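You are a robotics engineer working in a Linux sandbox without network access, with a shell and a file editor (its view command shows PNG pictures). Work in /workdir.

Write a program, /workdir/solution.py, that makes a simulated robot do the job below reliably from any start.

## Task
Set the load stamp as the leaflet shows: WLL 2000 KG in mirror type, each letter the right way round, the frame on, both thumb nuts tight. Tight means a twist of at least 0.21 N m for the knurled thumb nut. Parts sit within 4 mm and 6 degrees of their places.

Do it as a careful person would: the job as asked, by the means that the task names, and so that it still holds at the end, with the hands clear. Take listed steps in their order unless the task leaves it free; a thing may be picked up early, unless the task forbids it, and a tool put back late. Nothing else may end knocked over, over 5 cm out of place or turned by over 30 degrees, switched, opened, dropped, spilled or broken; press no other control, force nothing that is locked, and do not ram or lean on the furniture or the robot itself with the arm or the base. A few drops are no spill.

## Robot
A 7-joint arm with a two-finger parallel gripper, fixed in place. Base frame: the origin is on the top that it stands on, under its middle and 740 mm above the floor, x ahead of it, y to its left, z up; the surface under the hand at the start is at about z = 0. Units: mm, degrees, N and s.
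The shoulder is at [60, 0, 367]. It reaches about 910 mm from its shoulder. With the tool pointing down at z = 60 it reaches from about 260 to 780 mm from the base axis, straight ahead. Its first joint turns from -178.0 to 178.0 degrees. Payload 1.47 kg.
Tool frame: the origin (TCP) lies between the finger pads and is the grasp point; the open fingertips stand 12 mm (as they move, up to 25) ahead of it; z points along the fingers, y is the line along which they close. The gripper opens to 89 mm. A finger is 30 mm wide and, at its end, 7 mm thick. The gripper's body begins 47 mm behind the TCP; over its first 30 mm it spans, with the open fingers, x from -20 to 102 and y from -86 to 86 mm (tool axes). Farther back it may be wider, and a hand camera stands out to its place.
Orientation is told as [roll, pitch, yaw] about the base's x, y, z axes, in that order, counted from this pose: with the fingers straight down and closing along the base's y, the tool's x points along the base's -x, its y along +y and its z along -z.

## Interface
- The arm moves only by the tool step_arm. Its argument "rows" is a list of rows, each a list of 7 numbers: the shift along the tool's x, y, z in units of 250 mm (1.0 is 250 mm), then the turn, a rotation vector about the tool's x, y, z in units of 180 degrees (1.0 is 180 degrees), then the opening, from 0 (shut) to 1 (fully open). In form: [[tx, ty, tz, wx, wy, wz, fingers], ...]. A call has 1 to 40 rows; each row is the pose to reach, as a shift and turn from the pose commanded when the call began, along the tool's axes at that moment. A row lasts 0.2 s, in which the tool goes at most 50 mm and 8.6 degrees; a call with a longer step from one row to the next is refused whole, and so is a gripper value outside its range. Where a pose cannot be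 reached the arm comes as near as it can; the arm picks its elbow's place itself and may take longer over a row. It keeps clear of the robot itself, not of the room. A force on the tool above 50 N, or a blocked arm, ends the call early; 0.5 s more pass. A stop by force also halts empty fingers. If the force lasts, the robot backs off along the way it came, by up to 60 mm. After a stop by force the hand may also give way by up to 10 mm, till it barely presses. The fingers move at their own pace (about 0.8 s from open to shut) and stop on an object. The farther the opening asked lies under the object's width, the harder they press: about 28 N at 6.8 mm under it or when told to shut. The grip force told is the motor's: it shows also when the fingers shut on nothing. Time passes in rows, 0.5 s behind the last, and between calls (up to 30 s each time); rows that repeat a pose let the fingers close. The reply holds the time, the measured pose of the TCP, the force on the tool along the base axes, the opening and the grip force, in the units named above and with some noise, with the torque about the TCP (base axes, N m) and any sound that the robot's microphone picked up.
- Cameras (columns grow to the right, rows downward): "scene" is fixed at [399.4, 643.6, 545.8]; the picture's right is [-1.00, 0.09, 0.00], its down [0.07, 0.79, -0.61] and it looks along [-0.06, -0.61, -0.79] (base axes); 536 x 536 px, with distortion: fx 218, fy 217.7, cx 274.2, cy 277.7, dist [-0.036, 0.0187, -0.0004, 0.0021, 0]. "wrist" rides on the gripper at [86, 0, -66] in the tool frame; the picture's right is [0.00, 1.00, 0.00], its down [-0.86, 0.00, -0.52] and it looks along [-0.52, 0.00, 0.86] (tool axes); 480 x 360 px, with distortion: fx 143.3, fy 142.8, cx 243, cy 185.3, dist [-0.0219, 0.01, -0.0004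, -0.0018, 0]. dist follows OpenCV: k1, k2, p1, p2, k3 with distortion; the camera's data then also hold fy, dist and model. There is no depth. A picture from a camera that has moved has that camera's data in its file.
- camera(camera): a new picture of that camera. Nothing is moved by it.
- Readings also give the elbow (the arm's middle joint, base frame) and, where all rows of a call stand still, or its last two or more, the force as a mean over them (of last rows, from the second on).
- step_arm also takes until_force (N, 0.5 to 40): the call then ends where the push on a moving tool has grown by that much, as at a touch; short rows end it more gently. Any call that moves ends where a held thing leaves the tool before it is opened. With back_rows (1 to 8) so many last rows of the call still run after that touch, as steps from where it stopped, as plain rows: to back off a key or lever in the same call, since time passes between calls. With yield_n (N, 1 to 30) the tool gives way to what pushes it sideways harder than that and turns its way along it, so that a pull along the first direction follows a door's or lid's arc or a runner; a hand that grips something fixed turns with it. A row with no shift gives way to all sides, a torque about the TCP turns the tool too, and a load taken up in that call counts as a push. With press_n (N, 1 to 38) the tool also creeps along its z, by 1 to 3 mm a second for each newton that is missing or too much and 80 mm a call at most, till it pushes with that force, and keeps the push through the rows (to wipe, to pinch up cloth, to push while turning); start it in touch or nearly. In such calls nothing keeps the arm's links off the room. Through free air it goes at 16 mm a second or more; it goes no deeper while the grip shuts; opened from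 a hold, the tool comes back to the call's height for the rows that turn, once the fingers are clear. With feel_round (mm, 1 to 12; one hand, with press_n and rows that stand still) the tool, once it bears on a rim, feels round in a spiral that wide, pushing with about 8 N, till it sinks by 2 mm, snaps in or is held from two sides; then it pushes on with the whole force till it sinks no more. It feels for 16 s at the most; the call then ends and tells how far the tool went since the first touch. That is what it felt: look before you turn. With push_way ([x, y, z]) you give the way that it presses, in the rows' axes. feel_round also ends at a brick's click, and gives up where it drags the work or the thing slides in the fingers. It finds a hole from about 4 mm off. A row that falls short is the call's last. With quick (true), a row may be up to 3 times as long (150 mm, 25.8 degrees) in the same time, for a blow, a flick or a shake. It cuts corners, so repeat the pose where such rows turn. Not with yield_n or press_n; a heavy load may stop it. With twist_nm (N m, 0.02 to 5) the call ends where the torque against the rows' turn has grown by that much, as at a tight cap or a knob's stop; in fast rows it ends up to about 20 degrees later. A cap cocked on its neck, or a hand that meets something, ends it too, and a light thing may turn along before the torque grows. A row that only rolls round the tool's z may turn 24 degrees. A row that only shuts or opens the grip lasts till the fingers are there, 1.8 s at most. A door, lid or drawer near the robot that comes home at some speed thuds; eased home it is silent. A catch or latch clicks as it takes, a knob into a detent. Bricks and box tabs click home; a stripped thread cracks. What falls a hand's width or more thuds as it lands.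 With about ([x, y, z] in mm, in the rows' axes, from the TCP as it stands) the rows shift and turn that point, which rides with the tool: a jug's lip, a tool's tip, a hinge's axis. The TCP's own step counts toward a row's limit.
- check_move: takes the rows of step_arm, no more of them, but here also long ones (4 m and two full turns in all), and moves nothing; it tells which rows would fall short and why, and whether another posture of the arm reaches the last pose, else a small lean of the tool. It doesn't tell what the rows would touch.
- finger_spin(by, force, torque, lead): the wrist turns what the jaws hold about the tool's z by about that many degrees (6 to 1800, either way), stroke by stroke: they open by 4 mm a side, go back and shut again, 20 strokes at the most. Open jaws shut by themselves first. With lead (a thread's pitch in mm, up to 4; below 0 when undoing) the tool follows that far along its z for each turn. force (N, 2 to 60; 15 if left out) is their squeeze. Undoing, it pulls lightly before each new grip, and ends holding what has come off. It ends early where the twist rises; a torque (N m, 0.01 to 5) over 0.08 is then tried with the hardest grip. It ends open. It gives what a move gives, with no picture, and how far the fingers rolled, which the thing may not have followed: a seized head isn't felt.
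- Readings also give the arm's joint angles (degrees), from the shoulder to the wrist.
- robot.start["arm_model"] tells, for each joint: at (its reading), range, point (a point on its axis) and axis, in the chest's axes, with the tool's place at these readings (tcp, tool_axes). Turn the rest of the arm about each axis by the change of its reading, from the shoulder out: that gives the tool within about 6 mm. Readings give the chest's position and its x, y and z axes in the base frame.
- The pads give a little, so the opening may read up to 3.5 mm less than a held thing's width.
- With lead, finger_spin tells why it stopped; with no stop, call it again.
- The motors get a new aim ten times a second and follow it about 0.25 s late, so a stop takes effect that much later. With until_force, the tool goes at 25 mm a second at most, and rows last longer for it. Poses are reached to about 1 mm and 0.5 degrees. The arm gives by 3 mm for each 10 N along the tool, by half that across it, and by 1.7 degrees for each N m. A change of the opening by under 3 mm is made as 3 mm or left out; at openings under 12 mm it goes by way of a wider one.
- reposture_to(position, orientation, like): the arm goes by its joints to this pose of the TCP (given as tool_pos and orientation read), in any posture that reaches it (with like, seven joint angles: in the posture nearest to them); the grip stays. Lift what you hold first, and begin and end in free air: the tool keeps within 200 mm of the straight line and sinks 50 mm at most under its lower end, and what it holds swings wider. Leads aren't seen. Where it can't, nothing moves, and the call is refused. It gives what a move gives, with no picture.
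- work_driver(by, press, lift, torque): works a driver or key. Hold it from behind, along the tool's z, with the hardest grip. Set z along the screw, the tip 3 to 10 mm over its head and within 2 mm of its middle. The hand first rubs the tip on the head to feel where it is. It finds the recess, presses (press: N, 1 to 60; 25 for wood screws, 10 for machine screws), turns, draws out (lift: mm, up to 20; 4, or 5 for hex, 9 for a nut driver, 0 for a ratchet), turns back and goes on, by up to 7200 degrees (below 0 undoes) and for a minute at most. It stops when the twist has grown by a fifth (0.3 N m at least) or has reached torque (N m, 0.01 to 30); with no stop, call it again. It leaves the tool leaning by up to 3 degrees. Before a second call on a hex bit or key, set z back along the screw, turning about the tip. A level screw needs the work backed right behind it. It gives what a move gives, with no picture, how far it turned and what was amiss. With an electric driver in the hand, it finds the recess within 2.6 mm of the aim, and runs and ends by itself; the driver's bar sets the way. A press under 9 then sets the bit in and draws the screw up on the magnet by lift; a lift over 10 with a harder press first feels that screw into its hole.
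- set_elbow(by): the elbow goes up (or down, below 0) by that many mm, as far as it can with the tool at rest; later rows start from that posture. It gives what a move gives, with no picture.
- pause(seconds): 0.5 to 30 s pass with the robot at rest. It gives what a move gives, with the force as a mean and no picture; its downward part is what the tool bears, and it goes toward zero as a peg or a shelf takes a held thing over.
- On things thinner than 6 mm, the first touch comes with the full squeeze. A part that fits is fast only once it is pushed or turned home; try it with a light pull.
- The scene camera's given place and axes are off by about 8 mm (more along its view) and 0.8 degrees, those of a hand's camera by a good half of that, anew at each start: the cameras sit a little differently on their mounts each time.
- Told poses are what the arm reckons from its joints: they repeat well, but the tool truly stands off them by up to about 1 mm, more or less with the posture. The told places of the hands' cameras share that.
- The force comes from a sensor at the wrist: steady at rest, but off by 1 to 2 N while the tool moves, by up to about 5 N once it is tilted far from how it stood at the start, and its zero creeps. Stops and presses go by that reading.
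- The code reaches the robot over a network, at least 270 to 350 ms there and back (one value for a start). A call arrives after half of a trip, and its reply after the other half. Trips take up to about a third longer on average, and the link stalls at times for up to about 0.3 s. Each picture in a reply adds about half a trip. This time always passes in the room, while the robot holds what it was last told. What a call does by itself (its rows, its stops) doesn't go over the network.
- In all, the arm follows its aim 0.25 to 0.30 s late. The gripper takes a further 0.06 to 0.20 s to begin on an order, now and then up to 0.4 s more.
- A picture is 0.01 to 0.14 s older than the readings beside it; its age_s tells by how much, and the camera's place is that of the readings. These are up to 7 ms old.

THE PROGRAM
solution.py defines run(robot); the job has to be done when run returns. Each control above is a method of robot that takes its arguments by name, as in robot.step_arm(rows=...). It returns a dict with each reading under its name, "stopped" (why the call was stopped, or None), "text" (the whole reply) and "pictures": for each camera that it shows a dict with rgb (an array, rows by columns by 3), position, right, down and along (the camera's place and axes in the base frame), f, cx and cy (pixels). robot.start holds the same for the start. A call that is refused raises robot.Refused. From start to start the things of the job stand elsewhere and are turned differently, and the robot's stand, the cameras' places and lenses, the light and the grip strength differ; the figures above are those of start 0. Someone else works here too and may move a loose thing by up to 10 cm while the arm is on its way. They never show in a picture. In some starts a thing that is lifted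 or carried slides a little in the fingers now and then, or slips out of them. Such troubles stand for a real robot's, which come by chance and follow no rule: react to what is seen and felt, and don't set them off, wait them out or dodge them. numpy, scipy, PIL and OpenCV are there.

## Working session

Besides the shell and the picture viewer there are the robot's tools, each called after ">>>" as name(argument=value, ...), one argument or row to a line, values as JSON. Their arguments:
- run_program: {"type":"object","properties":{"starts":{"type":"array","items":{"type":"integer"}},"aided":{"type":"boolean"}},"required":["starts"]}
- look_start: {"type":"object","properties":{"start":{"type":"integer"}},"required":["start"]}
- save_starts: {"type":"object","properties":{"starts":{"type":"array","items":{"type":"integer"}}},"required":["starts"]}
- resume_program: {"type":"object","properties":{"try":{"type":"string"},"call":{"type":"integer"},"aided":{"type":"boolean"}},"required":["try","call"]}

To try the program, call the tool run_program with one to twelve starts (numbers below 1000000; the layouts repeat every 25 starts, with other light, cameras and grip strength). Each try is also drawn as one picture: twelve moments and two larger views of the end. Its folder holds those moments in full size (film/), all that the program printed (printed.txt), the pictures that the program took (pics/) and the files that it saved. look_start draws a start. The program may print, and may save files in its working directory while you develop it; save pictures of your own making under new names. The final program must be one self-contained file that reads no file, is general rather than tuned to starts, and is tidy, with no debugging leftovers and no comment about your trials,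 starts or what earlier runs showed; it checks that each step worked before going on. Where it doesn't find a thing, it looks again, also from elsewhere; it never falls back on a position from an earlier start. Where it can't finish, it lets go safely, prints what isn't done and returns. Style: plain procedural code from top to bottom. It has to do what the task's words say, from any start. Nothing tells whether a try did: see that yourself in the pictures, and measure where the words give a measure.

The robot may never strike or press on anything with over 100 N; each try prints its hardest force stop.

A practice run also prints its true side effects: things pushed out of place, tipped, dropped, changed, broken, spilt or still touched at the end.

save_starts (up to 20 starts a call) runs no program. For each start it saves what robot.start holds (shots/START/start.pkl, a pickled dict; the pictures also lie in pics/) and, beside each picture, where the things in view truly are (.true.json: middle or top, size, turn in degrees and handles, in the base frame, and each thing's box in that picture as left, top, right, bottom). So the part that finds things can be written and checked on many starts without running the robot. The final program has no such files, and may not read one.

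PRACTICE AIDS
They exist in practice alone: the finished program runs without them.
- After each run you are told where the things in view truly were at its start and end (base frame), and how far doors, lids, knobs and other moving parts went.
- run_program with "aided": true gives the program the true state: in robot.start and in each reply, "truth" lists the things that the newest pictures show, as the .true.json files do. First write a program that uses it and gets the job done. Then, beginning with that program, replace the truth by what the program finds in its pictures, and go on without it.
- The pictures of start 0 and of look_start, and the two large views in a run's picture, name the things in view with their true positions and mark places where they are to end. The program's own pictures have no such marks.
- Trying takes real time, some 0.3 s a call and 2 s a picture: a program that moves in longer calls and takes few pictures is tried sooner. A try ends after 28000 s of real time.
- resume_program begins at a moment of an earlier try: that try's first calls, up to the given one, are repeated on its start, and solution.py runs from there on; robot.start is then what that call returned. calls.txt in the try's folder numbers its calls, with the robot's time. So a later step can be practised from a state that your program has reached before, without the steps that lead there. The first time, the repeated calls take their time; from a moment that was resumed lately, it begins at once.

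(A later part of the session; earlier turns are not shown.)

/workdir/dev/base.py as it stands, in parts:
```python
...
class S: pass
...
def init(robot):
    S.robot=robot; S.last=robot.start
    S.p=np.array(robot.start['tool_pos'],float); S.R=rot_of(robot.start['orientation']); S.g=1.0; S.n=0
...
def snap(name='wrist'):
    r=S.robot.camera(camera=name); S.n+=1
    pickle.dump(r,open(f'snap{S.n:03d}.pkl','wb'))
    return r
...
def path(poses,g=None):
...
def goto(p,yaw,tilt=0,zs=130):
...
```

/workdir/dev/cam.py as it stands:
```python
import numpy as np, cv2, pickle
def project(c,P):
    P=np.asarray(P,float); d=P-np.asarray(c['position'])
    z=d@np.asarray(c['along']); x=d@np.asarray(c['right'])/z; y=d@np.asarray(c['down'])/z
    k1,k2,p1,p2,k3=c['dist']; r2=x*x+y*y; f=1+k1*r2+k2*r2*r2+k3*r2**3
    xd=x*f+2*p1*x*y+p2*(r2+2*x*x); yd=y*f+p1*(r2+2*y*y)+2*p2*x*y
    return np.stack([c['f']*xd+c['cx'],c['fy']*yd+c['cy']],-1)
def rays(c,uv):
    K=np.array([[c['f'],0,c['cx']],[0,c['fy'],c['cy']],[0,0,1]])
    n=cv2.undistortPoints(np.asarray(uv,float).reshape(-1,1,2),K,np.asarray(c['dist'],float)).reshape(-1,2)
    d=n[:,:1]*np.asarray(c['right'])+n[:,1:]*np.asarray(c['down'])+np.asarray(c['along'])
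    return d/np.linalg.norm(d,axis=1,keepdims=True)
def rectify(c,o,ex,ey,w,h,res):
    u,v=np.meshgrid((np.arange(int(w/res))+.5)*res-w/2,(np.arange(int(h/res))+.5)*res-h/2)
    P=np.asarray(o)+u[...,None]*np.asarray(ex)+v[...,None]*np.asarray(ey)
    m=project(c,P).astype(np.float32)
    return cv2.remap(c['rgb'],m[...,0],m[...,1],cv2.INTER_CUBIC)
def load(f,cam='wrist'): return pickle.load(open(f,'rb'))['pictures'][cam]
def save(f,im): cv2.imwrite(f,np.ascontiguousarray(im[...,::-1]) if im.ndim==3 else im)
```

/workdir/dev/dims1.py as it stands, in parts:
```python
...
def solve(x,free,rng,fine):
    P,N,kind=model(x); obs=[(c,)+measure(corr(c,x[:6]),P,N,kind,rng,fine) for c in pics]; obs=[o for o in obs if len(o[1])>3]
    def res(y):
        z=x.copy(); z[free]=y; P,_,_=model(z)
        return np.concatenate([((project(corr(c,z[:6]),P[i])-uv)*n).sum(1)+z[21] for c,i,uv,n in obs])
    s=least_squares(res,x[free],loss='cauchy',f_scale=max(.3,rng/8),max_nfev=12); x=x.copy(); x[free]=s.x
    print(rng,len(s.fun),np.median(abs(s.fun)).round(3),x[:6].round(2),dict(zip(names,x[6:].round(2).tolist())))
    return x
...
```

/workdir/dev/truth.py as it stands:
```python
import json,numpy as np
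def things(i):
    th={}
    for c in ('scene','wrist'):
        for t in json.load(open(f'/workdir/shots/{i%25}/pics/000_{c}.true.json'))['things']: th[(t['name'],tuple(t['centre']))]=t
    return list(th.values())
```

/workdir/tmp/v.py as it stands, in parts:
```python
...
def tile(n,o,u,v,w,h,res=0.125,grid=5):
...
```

View /workdir/tmp/a.png

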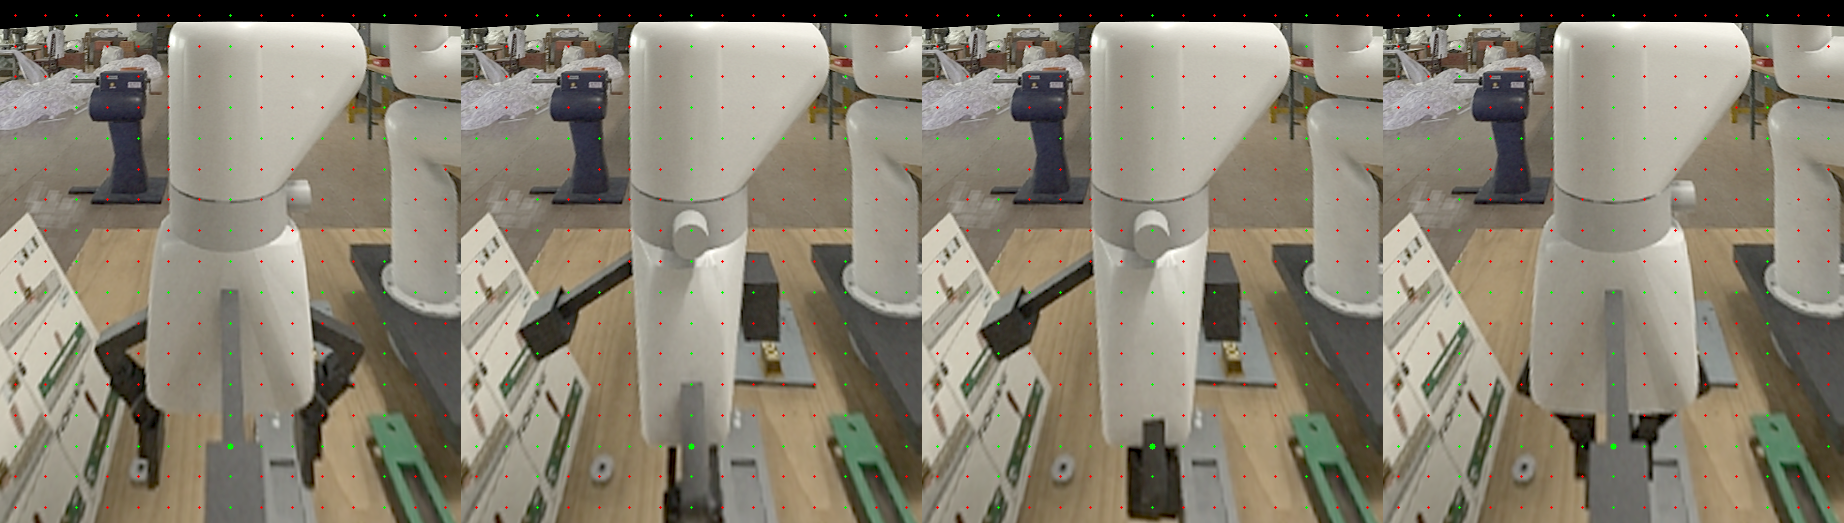

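```bash
cd /workdir
cat dev/base.py > solution.py; cat >> solution.py <<'E'
def run(robot):
    init(robot)
    goto([330,100,300],200)
    for p,yaw,t in (([330,-180,120],170,0),([330,-60,75],175,0),([330,100,75],200,0),([200,-330,75],110,0),([90,-350,75],100,0)):
        goto(p,yaw,t); print(S.last['tool_pos'],S.last['orientation']); snap()
E
```

```text
(no output)
```

>>> run_program(
  starts=[11],
  aided=true,
)

```text
start 11: the program ran to its end; ended at 24 s after 12 calls; force stops 0; side effects: none; picture: runs/010_start11/film.png
truly, at the start (base frame, mm): letter w block middle [151.0, -257.0, 15.0], turned -78.0 degrees; letter l block middle [423.0, 315.0, 15.0], turned -24.0 degrees; letter l block middle [328.0, 81.0, 15.0], turned -120.0 degrees; blank block middle [764.0, 250.0, 11.0], turned 170.0 degrees; figure two block middle [765.0, 184.0, 24.0], turned -132.0 degrees; zero block middle [109.0, -184.0, 10.0], turned 24.0 degrees; zero block middle [696.0, 233.0, 24.0], turned -41.0 degrees; zero block middle [266.0, -171.0, 24.0], turned 39.0 degrees; kilogram block middle [337.0, -169.0, 24.0], turned 76.0 degrees; clamp frame middle [266.0, 130.0, 24.0], turned -129.0 degrees; knurled thumb nut middle [555.0, -55.0, 7.0], turned -174.0 degrees; knurled thumb nut middle [455.0, -133.0, 7.0], turned 173.0 degrees; frame rest middle [266.0, 130.0, 11.0], turned -129.0 degrees; type holder middle [446.0, 12.0, 22.0], turned -136.0 degrees
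truly, at the end (base frame, mm): letter w block middle [151.0, -257.0, 15.0], turned -78.0 degrees; letter l block middle [423.0, 315.0, 15.0], turned -24.0 degrees; letter l block middle [328.0, 81.0, 15.0], turned -120.0 degrees; blank block middle [764.0, 250.0, 11.0], turned 170.0 degrees; figure two block middle [765.0, 184.0, 24.0], turned -132.0 degrees; zero block middle [109.0, -184.0, 10.0], turned 24.0 degrees; zero block middle [696.0, 233.0, 24.0], turned -41.0 degrees; zero block middle [266.0, -171.0, 24.0], turned 39.0 degrees; kilogram block middle [337.0, -169.0, 24.0], turned 76.0 degrees; clamp frame middle [266.0, 130.0, 24.0], turned -129.0 degrees; knurled thumb nut middle [555.0, -55.0, 7.0], turned -174.0 degrees; knurled thumb nut middle [455.0, -133.0, 7.0], turned 173.0 degrees; letter t block middle [259.0, -227.0, 24.0], turned -139.0 degrees; type board middle [246.0, -160.0, 11.0], turned -133.0 degrees
[329.6, -180.3, 120.2] [0.1, 0.0, 170.2]
[329.7, -59.9, 74.7] [-0.1, 0.0, 175.0]
[329.9, 100.2, 74.6] [0.1, 0.0, -159.9]
[200.1, -329.8, 75.1] [-0.2, 0.1, 109.9]
[89.6, -349.5, 75.2] [-0.1, 0.1, 99.8]
```

```bash
cd /workdir; python3 - <<'E'
import sys; sys.path.insert(0,'dev')
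from cam import *
t=[]
def g(a): return np.clip((a.astype(float)/200)**0.6*255,0,255).astype(np.uint8)
for n in (1,2,3,5):
    c=load(f'runs/010_start11/snap{n:03d}.pkl'); t.append(g(c['rgb']))
r=[]
for i in (1,7,9,16):
    c=load(f'shots/{i}/start.pkl','scene')
    im=g(rectify(c,(0,0,100),(0,-1,0),(-1,0,0),600,450,1.25)); H,W=im.shape[:2]
    for x in range(-200,201,20):
        for y in range(-280,281,20): cv2.circle(im,(int(W/2-y/1.25),int(H/2-x/1.25)),1,(255,0,0) if x%100 and y%100 else (0,255,0),-1)
    r.append(im)
save('tmp/a.png',np.vstack([np.hstack(t),np.hstack(r)]))
E
```

```text
(no output)
```

View /workdir/tmp/a.png

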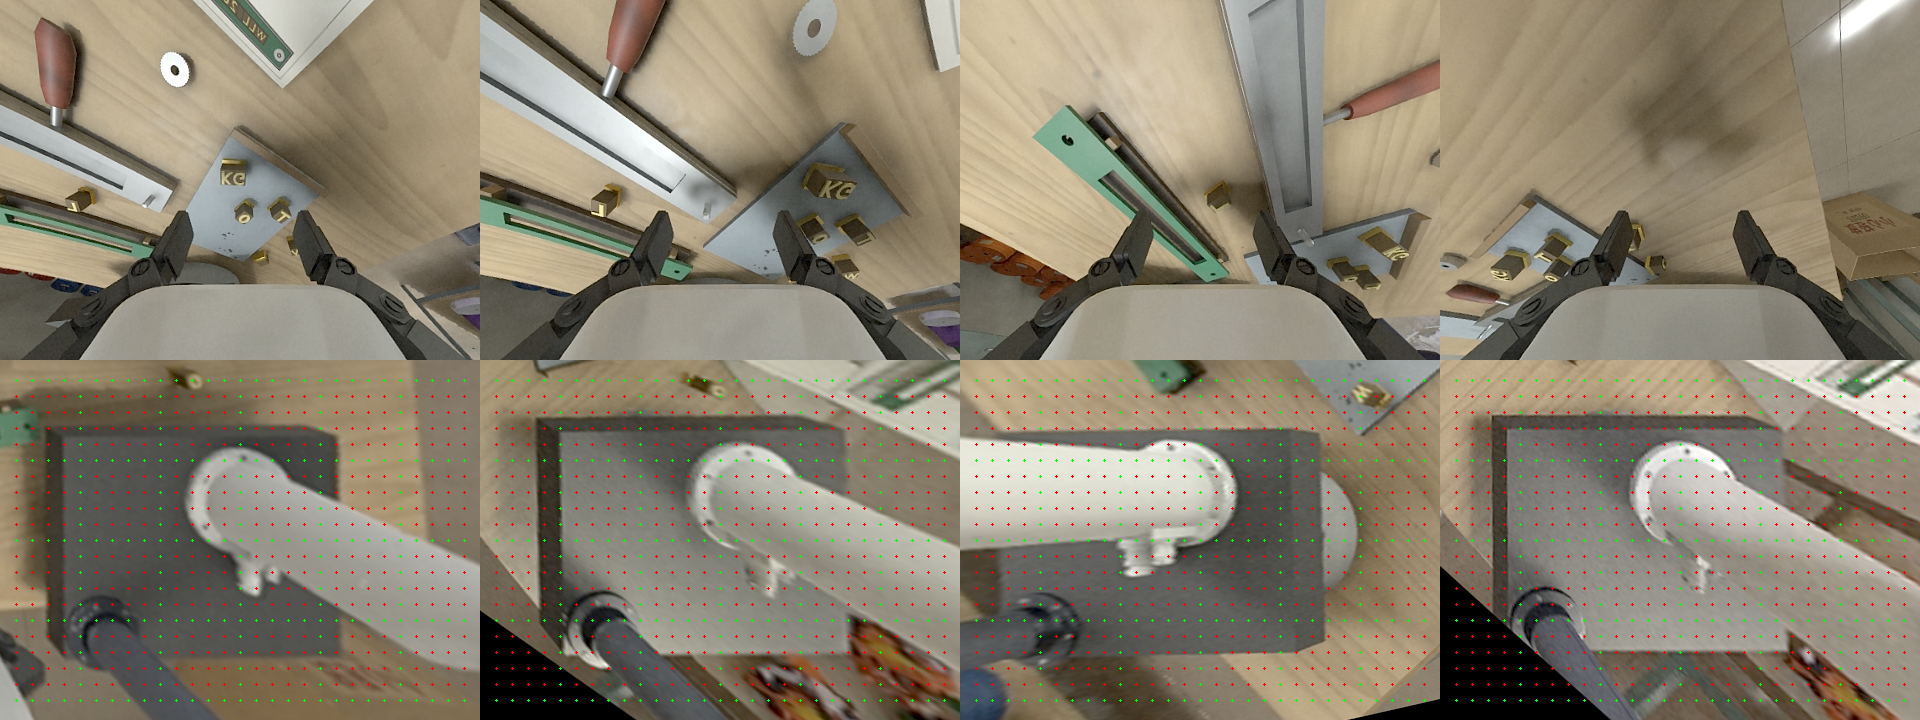

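```bash
cd /workdir
mkdir -p src; cat > src/10_head.py <<'E'
"""Sets the load stamp: WLL 2000 KG in mirror type, the frame on, both thumb nuts tight.

Units are mm, degrees and N. A pose is a 4 x 4 matrix in the base frame. A thing is a dict with its
kind and its pose. The holder's x runs along its pocket towards the W and its y along its handle.
A block's x runs along the line, its y towards the letter's head and its z from foot to face.
"""
import itertools
from types import SimpleNamespace

import cv2
import numpy as np
from scipy.ndimage import gaussian_filter1d
from scipy.optimize import least_squares
from scipy.spatial.transform import Rotation

X, Y, Z = np.eye(3)

# The line, in the order in which the leaflet sets it, and the sizes of the parts.
LINE = ["W", "L", "L", "blank", "2", "0", "0", "0", "KG"]
WIDTH = {"W": 26, "L": 16, "blank": 12, "2": 18, "0": 19, "KG": 32, "4": 20, "T": 20}
FLANGE, FLANGE_TOP, BODY, BODY_TOP, FACE, BLANK_TOP = 30, 6.3, 22, 28.5, 30.5, 22
HOLDER_TOP, POCKET_FLOOR, POCKET_END, STUD_AT, STUD_TOP = 22.6, 16.6, 89, 129, 44
FRAME_WIDTH, FRAME_THICK, REST_TOP = 46, 5, 21
NUT_WIDTH, NUT_HEIGHT, NUT_PITCH = 28, 13, 1.25
BOARD_TOP = 9

# The hand: its opening, and how far the fingertips stand ahead of the TCP at each opening.
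WIDE = 88.8
TIP_AHEAD = ([0, 12, 22, 30, 46, 55, 70, WIDE], [25.0, 25.4, 25.2, 25.0, 23.6, 22.1, 18.5, 12.5])
DOWN = np.diag([-1.0, 1.0, -1.0, 1.0])

arm = SimpleNamespace()
world = SimpleNamespace()


class Trouble(Exception):
    """A step did not work out."""


# ---------------------------------------------------------------- geometry

def shift(*v):
    pose = np.eye(4)
    pose[:3, 3] = np.hstack(v)
    return pose


def turn(axis, degrees):
    pose = np.eye(4)
    pose[:3, :3] = Rotation.from_rotvec(np.asarray(axis, float) * degrees, degrees=True).as_matrix()
    return pose


def flat(x, y, yaw, z=0.0):
    return shift(x, y, z) @ turn(Z, yaw)


def inv(pose):
    return np.linalg.inv(pose)


def at(pose):
    return pose[..., :3, 3]


def apply(pose, points):
    return np.asarray(points, float) @ np.swapaxes(pose[..., :3, :3], -1, -2) + pose[..., None, :3, 3]


def rotvec(pose):
    return Rotation.from_matrix(pose[..., :3, :3]).as_rotvec(degrees=True)


def yaw_of(pose):
    return np.degrees(np.arctan2(pose[1, 0], pose[0, 0]))


def lean_of(pose, up=Z):
    """Angle between the pose's z and the given direction."""
    return np.degrees(np.arccos(np.clip(pose[..., :3, 2] @ up, -1, 1)))


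def length(v):
    return np.linalg.norm(v, axis=-1)


def unit(v):
    return v / np.maximum(length(v)[..., None], 1e-9)


def tip(opening):
    return np.interp(opening, *TIP_AHEAD)


# ---------------------------------------------------------------- what takes up room

def spans(*limits):
    """Boxes from rows of (x0, x1, y0, y1, z0, z1): their poses and half sizes."""
    limits = np.array(limits, float).reshape(-1, 3, 2)
    return np.array([shift(middle) for middle in limits.mean(2)]), np.ptp(limits, axis=2) / 2


def joined(*sets):
    return np.concatenate([s[0] for s in sets], -3), np.concatenate([s[1] for s in sets])


def moved(pose, boxes):
    return pose[..., None, :, :] @ boxes[0], boxes[1]


def top_of(kind):
    return {"blank": BLANK_TOP, "nut": NUT_HEIGHT}.get(kind, FACE)


def shape(kind):
    """The boxes that a thing fills, in its own frame."""
    if kind in WIDTH:
        w = WIDTH[kind] / 2
        return spans((-w, w, -BODY / 2, BODY / 2, FLANGE_TOP, top_of(kind)),
                     (-w, w, -FLANGE / 2, FLANGE / 2, 0, FLANGE_TOP))
    if kind == "nut":
        core = spans((-13, 13, -13, 13, 0, NUT_HEIGHT))
        return joined(*[moved(turn(Z, a), (core[0], core[1] * [1.06, 0.45, 1])) for a in (0, 45, 90, 135)])
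    if kind == "leaflet":
        sheet = moved(shift(0, -96, 0) @ turn(X, -25), spans((-212, 212, -3, 3, 0, 297)))
        return joined(sheet, spans((-212, 212, -30, 98, 0, 130), (-212, 212, 0, 70, 130, 210)))
    return spans(*{
        "holder": [(-150, 150, -28, 28, 0, HOLDER_TOP), (-5, 5, 28, 56, 5, 16), (-11, 11, 54, 126, 0, 22),
                   (-133, -125, -4, 4, 0, STUD_TOP), (125, 133, -4, 4, 0, STUD_TOP)],
        "frame": [(-146, 146, -FRAME_WIDTH / 2, FRAME_WIDTH / 2, 0, FRAME_THICK)],
        "rest": [(-135, 135, -30, 30, 0, 7), (-116, -100, -30, 30, 0, REST_TOP), (100, 116, -30, 30, 0, REST_TOP)],
        "board": [(-85, 85, -120, 120, 0, BOARD_TOP), (-85, 85, 111, 120, 0, 21)],
        "unknown": [(-20, 20, -20, 20, 0, 40)],
        "table": [(-2000, 2000, -2000, 2000, -50, 0)],
        "stand": [(-139, 139, -122, 222, 70, 101), (-112, 112, -46, 46, 0, 70), (-46, 46, -112, 112, 0, 70),
                  (-92, 92, -92, 92, 0, 70), (-160, -60, 115, 215, 100, 1200), (-5, 125, -65, 65, 100, 420)],
    }[kind])


def fingers(opening):
    y, z = opening / 2, tip(opening)
    return spans((-15.5, 15.5, y, y + 8, z - 6, z), (-15.5, 15.5, -y - 8, -y, z - 6, z),
                 (-16, 16, y, y + 13, z - 40, z - 6), (-16, 16, -y - 13, -y, z - 40, z - 6))


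def palm(opening):
    """The hand behind the fingers: links, body, camera, bracket and wrist."""
    y, z = opening / 2, tip(opening)
    return spans((-18, 18, -y - 22, y + 22, -60, z - 38), (-18, 18, -50 - 0.82 * y, 50 + 0.82 * y, -100, -47),
                 (-30, 30, -52, 52, -140, -47), (66, 108, -18, 18, -92, -52), (30, 80, -8, 8, -125, -70),
                 (-42, 42, -52, 52, -290, -140))


def obstacles(without=()):
    things = [t for t in world.things if not any(t is other for other in without)]
    return joined(shape("table"), shape("stand"), *[moved(t["pose"], shape(t["kind"])) for t in things])


def clearance(boxes, others, enough=30.0):
    """For each set of boxes, its least gap to the other boxes, by separating axes."""
    poses, halves = boxes[0].reshape(-1, len(boxes[1]), 4, 4), boxes[1]
    middles = np.einsum("bji,nabj->nabi", others[0][:, :3, :3], at(poses)[:, :, None] - at(others[0]))
    rough = length(np.maximum(abs(middles) - others[1], 0)) - length(halves)[:, None]
    n, a, b = np.nonzero(rough < enough)
    own = np.swapaxes(others[0][b, :3, :3], 1, 2) @ poses[n, a, :3, :3]
    edges = np.swapaxes(own, 1, 2)
    crossed = np.cross(np.eye(3)[None, :, None], edges[:, None]).reshape(-1, 9, 3)
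    axes = np.concatenate([np.broadcast_to(np.eye(3), edges.shape), edges, unit(crossed)], 1)
    gaps = (abs(axes @ middles[n, a, b, :, None]) - abs(axes) @ others[1][b, :, None]
            - abs(axes @ own) @ halves[a, :, None])[..., 0]
    gaps[:, 6:][length(crossed) < 1e-4] = -np.inf
    least = np.full(len(poses), enough)
    np.minimum.at(least, n, gaps.max(1))
    return least


E
cat > src/20_arm.py <<'E'
# ---------------------------------------------------------------- the arm's joints

def learn_arm(robot):
    start, model = robot.start, robot.start["arm_model"]
    chest = shift(start["chest position"])
    chest[:3, :3] = np.transpose(start["chest axes"])
    arm.robot, arm.held, arm.opening = robot, None, WIDE
    arm.zero, arm.limits = np.array(model["at"]), np.array(model["range"])
    arm.axes = unit(np.array(model["axis"]) @ chest[:3, :3].T)
    arm.points = apply(chest, model["point"])
    arm.tool = chest @ shift(model["tcp"])
    arm.tool[:3, :3] = Rotation.from_matrix(chest[:3, :3] @ np.transpose(model["tool_axes"])).as_matrix()
    note(start, True)


def forward(joints):
    """For rows of joint angles: the tool's poses, the joints' axes and points on them."""
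    angles = np.radians(joints - arm.zero)[..., None, None]
    rot, pos = np.tile(np.eye(3), (len(joints), 1, 1)), np.zeros((len(joints), 3))
    axes, points = [], []
    for j in range(7):
        cross = np.cross(np.eye(3), arm.axes[j])
        axes.append(rot @ arm.axes[j])
        points.append(rot @ arm.points[j] + pos)
        rot = rot @ (np.eye(3) + np.sin(angles[:, j]) * cross + (1 - np.cos(angles[:, j])) * (cross @ cross))
        pos = points[-1] - rot @ arm.points[j]
    poses = np.tile(np.eye(4), (len(joints), 1, 1))
    poses[:, :3, :3], poses[:, :3, 3] = rot, pos
    return poses @ arm.tool, np.stack(axes, 1), np.stack(points, 1)


def solve_joints(goals, joints, rounds=30, settle=0.0):
    """Works rows of joint angles towards the goals; also tells which rows got there."""
    low, high = arm.limits[:, 0] + 7, arm.limits[:, 1] - 7
    low[3] = 36
    joints = np.clip(joints, low, high)
    for k in range(rounds + 1):
        poses, axes, points = forward(joints)
        miss = np.hstack([(at(goals) - at(poses)) / 300, np.radians(rotvec(goals @ inv(poses)))])
        if k == rounds:
            return joints, length(miss) < 0.002
        jac = np.concatenate([np.cross(axes, at(poses)[:, None] - points) / 300, axes], 2)
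        wish = -np.radians(joints) * [0, 0, 1, 0, 0.1, 0, 0.1] * (settle if k < rounds - 8 else 0)
        miss = miss * np.minimum(1, 0.5 / (length(miss)[:, None] + 1e-9)) - np.einsum("nj,njk->nk", wish, jac)
        jac = jac * np.where((joints <= low) | (joints >= high), 0.2, 1)[..., None]
        step = np.linalg.solve(np.swapaxes(jac, 1, 2) @ jac + 2e-4 * np.eye(6), miss[..., None])
        step = (jac @ step)[..., 0] + wish
        joints = np.clip(joints + np.degrees(np.clip(step, -0.5, 0.5)), low, high)


def limb(start, way, reach, radius):
    side = unit(np.cross(way, [0.02, 0.01, 1]))
    poses = np.tile(np.eye(4), (len(start), 1, 1, 1))
    poses[:, 0, :3] = np.stack([side, np.cross(way, side), way, start + way * reach / 2], 2)
    return poses, np.array([[radius, radius, reach / 2]])


def arm_room(joints, others):
    """How far the wrist and forearm keep from the other boxes in each posture."""
    _, axes, points = forward(joints)
    return clearance(limb(points[:, 4] + 42 * axes[:, 4], -axes[:, 4], 380, 50), others)


def postures(goals, others):
    """The easiest clear posture for each tool pose, and its awkwardness (infinite if there is none)."""
    goals = np.array(goals).reshape(-1, 4, 4)
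    wrists = at(goals) - 200 * goals[:, :3, 2] - arm.points[0]
    seeds = np.array([[0, 20, 0, 120, 0, 30, 0], [-40, 30, 50, 130, -60, 40, 0], [40, 30, -50, 130, 60, 40, 0],
                      [0, 20, 0, 140, 0, -40, 0], [0, 30, 0, 130, 100, 50, 0], [0, 30, 0, 130, -100, 50, 0]], float)
    joints = np.repeat(seeds[None], len(goals), 0)
    joints[..., 0] += np.degrees(np.arctan2(wrists[:, 1], wrists[:, 0]))[:, None]
    joints, goals = joints.reshape(-1, 7), np.repeat(goals, len(seeds), 0)
    rest = inv(forward(joints)[0]) @ goals
    joints[:, 6] = np.degrees(np.arctan2(rest[:, 1, 0] - rest[:, 0, 1], rest[:, 0, 0] + rest[:, 1, 1]))
    joints, good = solve_joints(goals, joints, settle=0.2)
    cost = (joints / [1e3, 1e3, 50, 1e3, 90, 1e3, 250]) ** 2
    cost = cost.sum(1) + np.clip(2 - abs(joints[..., None] - arm.limits).min((1, 2)) / 10, 0, 2)
    cost += np.clip(3 - joints[:, 3] / 20, 0, 2)
    good[good] = arm_room(joints[good], others) > 8
    cost = np.where(good, cost, np.inf).reshape(-1, len(seeds))
    return joints.reshape(-1, len(seeds), 7)[np.arange(len(cost)), cost.argmin(1)], cost.min(1)


# ---------------------------------------------------------------- moving

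def note(reply, anew=False):
    """Takes in the readings of a reply, and keeps the pose that is commanded in step with them."""
    arm.reply = reply
    arm.joints = np.array(reply["joint angles"], float)
    arm.pose = shift(reply["tool_pos"])
    arm.pose[:3, :3] = Rotation.from_euler("xyz", reply["orientation"], degrees=True).as_matrix()
    arm.pose = arm.pose @ DOWN
    arm.force = np.array(reply.get("mean force", reply["wrist_force"]), float)
    if anew:
        arm.aim = arm.pose.copy()
    return reply


def rows_to(poses, pace, spin=8.0):
    """Rows that lead through the poses in steps of at most pace mm and spin degrees."""
    rows, last = [], arm.aim
    for pose in poses:
        way, swing = at(pose) - at(last), rotvec(pose @ inv(last))
        count = int(max(1, np.ceil(length(way) / pace), np.ceil(length(swing) / spin)))
        for part in np.arange(1, count + 1) / count:
            step = turn(swing, part) @ last
            step[:3, 3] = at(last) + part * way
            step = inv(arm.aim) @ step
            rows.append([*(at(step) / 250).tolist(), *(rotvec(step) / 180).tolist(), arm.opening / WIDE])
        last = pose
    return rows


def move(*poses, pace=30.0, spin=8.0, rest=0, **how):
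    """Moves the tool in straight lines through the poses; tells whether it was stopped on the way."""
    rows = rows_to(poses, pace, spin)
    if len(rows) + rest > 40:
        rows = rows_to(poses, pace * len(rows) / (39 - rest - len(poses)), 8.0)
    reply = arm.robot.step_arm(rows=rows + rows[-1:] * rest, **how)
    arm.aim = poses[-1].copy()
    note(reply, bool(reply["stopped"]) or "press_n" in how)
    return bool(reply["stopped"])


def grip(opening):
    arm.opening = float(np.clip(opening, 0, WIDE))
    move(arm.aim, rest=2)
    return arm.reply["opening"]


def load_boxes():
    """The hand and what it holds, in the tool's frame."""
    width = arm.reply["opening"]
    boxes = joined(fingers(width), palm(width))
    return joined(boxes, moved(inv(arm.hold), shape(arm.held["kind"]))) if arm.held else boxes


def way_is_clear(stations, others):
    """Whether the joints can run straight through these postures with room to spare."""
    joints = np.vstack([np.linspace(a, b, int(abs(b - a).max() / 2.5) + 2) for a, b in zip(stations, stations[1:])])
    poses = forward(joints)[0]
    room = np.minimum(clearance(moved(poses, load_boxes()), others), arm_room(joints, others))
    from_ends = np.minimum(abs(joints - joints[0]).max(1) / 2 + room[0], abs(joints - joints[-1]).max(1) / 2 + room[-1])
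    return bool((room >= np.minimum(22, from_ends - 3)).all())


def hops(first, last):
    """Splits a run of the joints into pieces along which the tool keeps near a straight line."""
    path = at(forward(np.linspace(first, last, 9))[0])
    bulge = length(path - np.linspace(path[0], path[-1], 9)).max()
    if bulge < 130 and path[:, 2].min() > min(path[0, 2], path[-1, 2]) - 30 and abs(last - first).max() < 170:
        return [last]
    return hops(first, (first + last) / 2) + hops((first + last) / 2, last)


def travel(goal, joints=None):
    """Takes the tool through free air to a pose, by the lowest way that is clear."""
    others = obstacles([arm.held])
    if joints is None:
        (joints,), (cost,) = postures(goal, others)
        if cost == np.inf:
            raise Trouble("a pose is out of reach")
    for lift, rise in itertools.product((0, 0.35, 0.7, 1), (0, 40, 100, 180, 280)):
        ends = np.array([arm.joints, joints])
        if rise:
            ends = solve_joints(shift(0, 0, rise) @ forward(ends)[0], ends, 12)[0]
        tucked = ends + lift * ([0, -15, 0, 115, 0, 80, 0] - ends) * [0, 1, 1, 1, 1, 1, 0]
        stations = [arm.joints, *([ends[0]] if rise else []), *(tucked if lift else []), *([ends[1]] if rise else []), joints]
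        if way_is_clear(stations, others):
            break
    else:
        raise Trouble("no clear way leads to a pose")
    stops = [stop for a, b in zip(stations, stations[1:]) for stop in hops(a, b)]
    for stop in stops:
        pose = goal if stop is stops[-1] else forward(stop[None])[0][0]
        angles = Rotation.from_matrix((pose @ DOWN)[:3, :3]).as_euler("xyz", degrees=True)
        try:
            reply = arm.robot.reposture_to(position=at(pose).tolist(), orientation=angles.tolist(), like=stop.tolist())
        except arm.robot.Refused as refusal:
            raise Trouble(f"the arm refuses a posture ({refusal})")
        note(reply, True)
        if reply["stopped"] or length(at(arm.pose) - at(pose)) > 8:
            raise Trouble(f"a move ended early ({reply['stopped']})")


E
cat > build.sh <<'E'
#!/bin/bash
cd /workdir; cat src/*.py "$@" > solution.py; python3 -m py_compile solution.py && wc -l solution.py
E
chmod +x build.sh
cat > dev/off.py <<'E'
import glob,pickle,sys,time
sys.path.insert(0,'/workdir/dev')
for f in sorted(glob.glob('/workdir/src/*.py')): exec(compile(open(f).read(),f,'exec'))
from truth import things as true_things
np.set_printoptions(suppress=True,precision=2,linewidth=170)
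KIND={'letter w block':'W','letter l block':'L','blank block':'blank','figure two block':'2','zero block':'0','kilogram block':'KG','figure four block':'4','letter t block':'T','knurled thumb nut':'nut','clamp frame':'frame','type holder':'holder','frame rest':'rest','type board':'board','leaflet':'leaflet'}
def from_truth(T):
    out=[]
    for t in T:
        k=KIND[t['name']]; P=flat(*t['centre'][:2],t['yaw'],t['foot_top_z'][0])
        if k=='holder': P=P@shift(0,-48.3,0)
        out.append(dict(kind=k,pose=P,tilt=t['tilt'],true=t))
    H=[t for t in out if t['kind']=='holder'][0]['pose']
    if not any(t['kind']=='leaflet' for t in out): out.append(dict(kind='leaflet',pose=H@shift(20,300,0),tilt=0))
    return out
def fake(i):
    learn_arm(SimpleNamespace(start=pickle.load(open(f'/workdir/shots/{i%25}/start.pkl','rb'))))
E
python3 - <<'E'
exec(open('dev/off.py').read())
fake(0); world.things=from_truth(true_things(0)); O=obstacles()
print(forward(np.array([[94.1, 41.8, 2.2, 113.6, -3.2, 24.7, 1.5],[108.3, 38.8, -57.5, 143.9, 70.6, 34.1, 88.7]]))[0][:,:3,3])
world.things=[]; O=obstacles()
for r in (150,180,200,220,260,500,700,715):
    G=[flat(60+r,0,y,40)@DOWN for y in (180,90,30,0)]
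    t=time.time(); q,c=postures(G,O); print(r,c,round(time.time()-t,3),q.round().astype(int).tolist())
E
```

```text
[[  0.52 519.9   24.87]
 [334.8  234.99  61.99]]
150 [3.11 2.91 2.91 2.96] 0.015 [[-41, 17, 17, 168, -131, 6, 105], [35, 17, -12, 167, 134, 5, -21], [31, 17, -9, 166, 137, 4, 35], [-31, 17, 9, 166, -137, 4, -65]]
180 [2.36 2.19 2.21 2.26] 0.014 [[-34, 18, 11, 165, -119, 4, 96], [29, 18, -7, 164, 122, 3, -10], [25, 18, -4, 163, 125, 2, 46], [-23, 18, 3, 163, -126, 1, -74]]
200 [1.88 1.73 1.77 1.83] 0.014 [[-29, 18, 7, 163, -110, 2, 88], [24, 18, -4, 163, 112, 1, -1], [21, 18, 0, 162, 114, 0, 57], [-19, 18, -1, 162, -115, 0, -85]]
220 [1.43 1.33 1.4  1.48] 0.014 [[-23, 18, 2, 162, -99, 1, 78], [20, 18, -1, 162, 99, 0, 11], [19, 18, 1, 162, 99, 0, 71], [-18, 18, -2, 162, -99, -1, -100]]
260 [0.67 0.66 0.79 0.9 ] 0.014 [[-17, 18, 1, 162, -67, 0, 51], [21, 18, -4, 161, 70, 2, 37], [18, 18, -2, 161, 67, 1, 98], [-19, 18, 3, 161, -69, 1, -128]]
500 [0.02 0.15 0.38 1.11] 0.014 [[0, 37, 0, 120, 0, 23, 0], [5, 37, -5, 120, 7, 24, 85], [9, 37, -8, 120, 12, 24, 142], [22, 40, -21, 119, 30, 27, 159]]
700 [0.45 0.58 0.81 2.76] 0.014 [[0, 72, 0, 51, 0, 57, 0], [1, 72, -3, 51, 3, 57, 89], [2, 72, -5, 51, 6, 57, 148], [15, 77, -33, 50, 37, 62, 167]]
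715 [1.17 1.31 1.54  inf] 0.014 [[0, 80, 0, 37, 0, 64, 0], [1, 80, -2, 37, 3, 64, 89], [1, 80, -4, 37, 4, 64, 149], [-12, 85, 42, 36, -45, 69, -168]]
```

```bash
cd /workdir && ls -R . | head -80 && cat build.sh
```

```text
.:
build.sh
dev
pics
runs
shots
solution.py
src
start0
tmp

./dev:
base.py
cam.py
dims1.py
off.py
truth.py

./pics:

./runs:
002_start1
004_start3
005_start21
006_start0
007_start0
008_start0
009_start0
010_start11

./runs/002_start1:
pics

./runs/002_start1/pics:
000_scene.json
000_scene.png
000_wrist.json
000_wrist.png

./runs/004_start3:
calls.txt
film
film.png
pics
printed.txt
snap001.pkl
snap002.pkl
snap003.pkl
snap004.pkl
snap005.pkl
snap006.pkl
snap007.pkl
snap008.pkl
snap009.pkl
snap010.pkl
solution.py

./runs/004_start3/film:
00_0s.png
01_0s.png
02_5s.png
03_5s.png
04_12s.png
05_12s.png
06_17s.png
07_17s.png
08_23s.png
09_23s.png
10_26s.png
11_26s.png

./runs/004_start3/pics:
000_scene.json
000_scene.png
000_wrist.json
000_wrist.png
004_wrist.json
004_wrist.png
007_wrist.json
#!/bin/bash
cd /workdir; cat src/*.py "$@" > solution.py; python3 -m py_compile solution.py && wc -l solution.py
```

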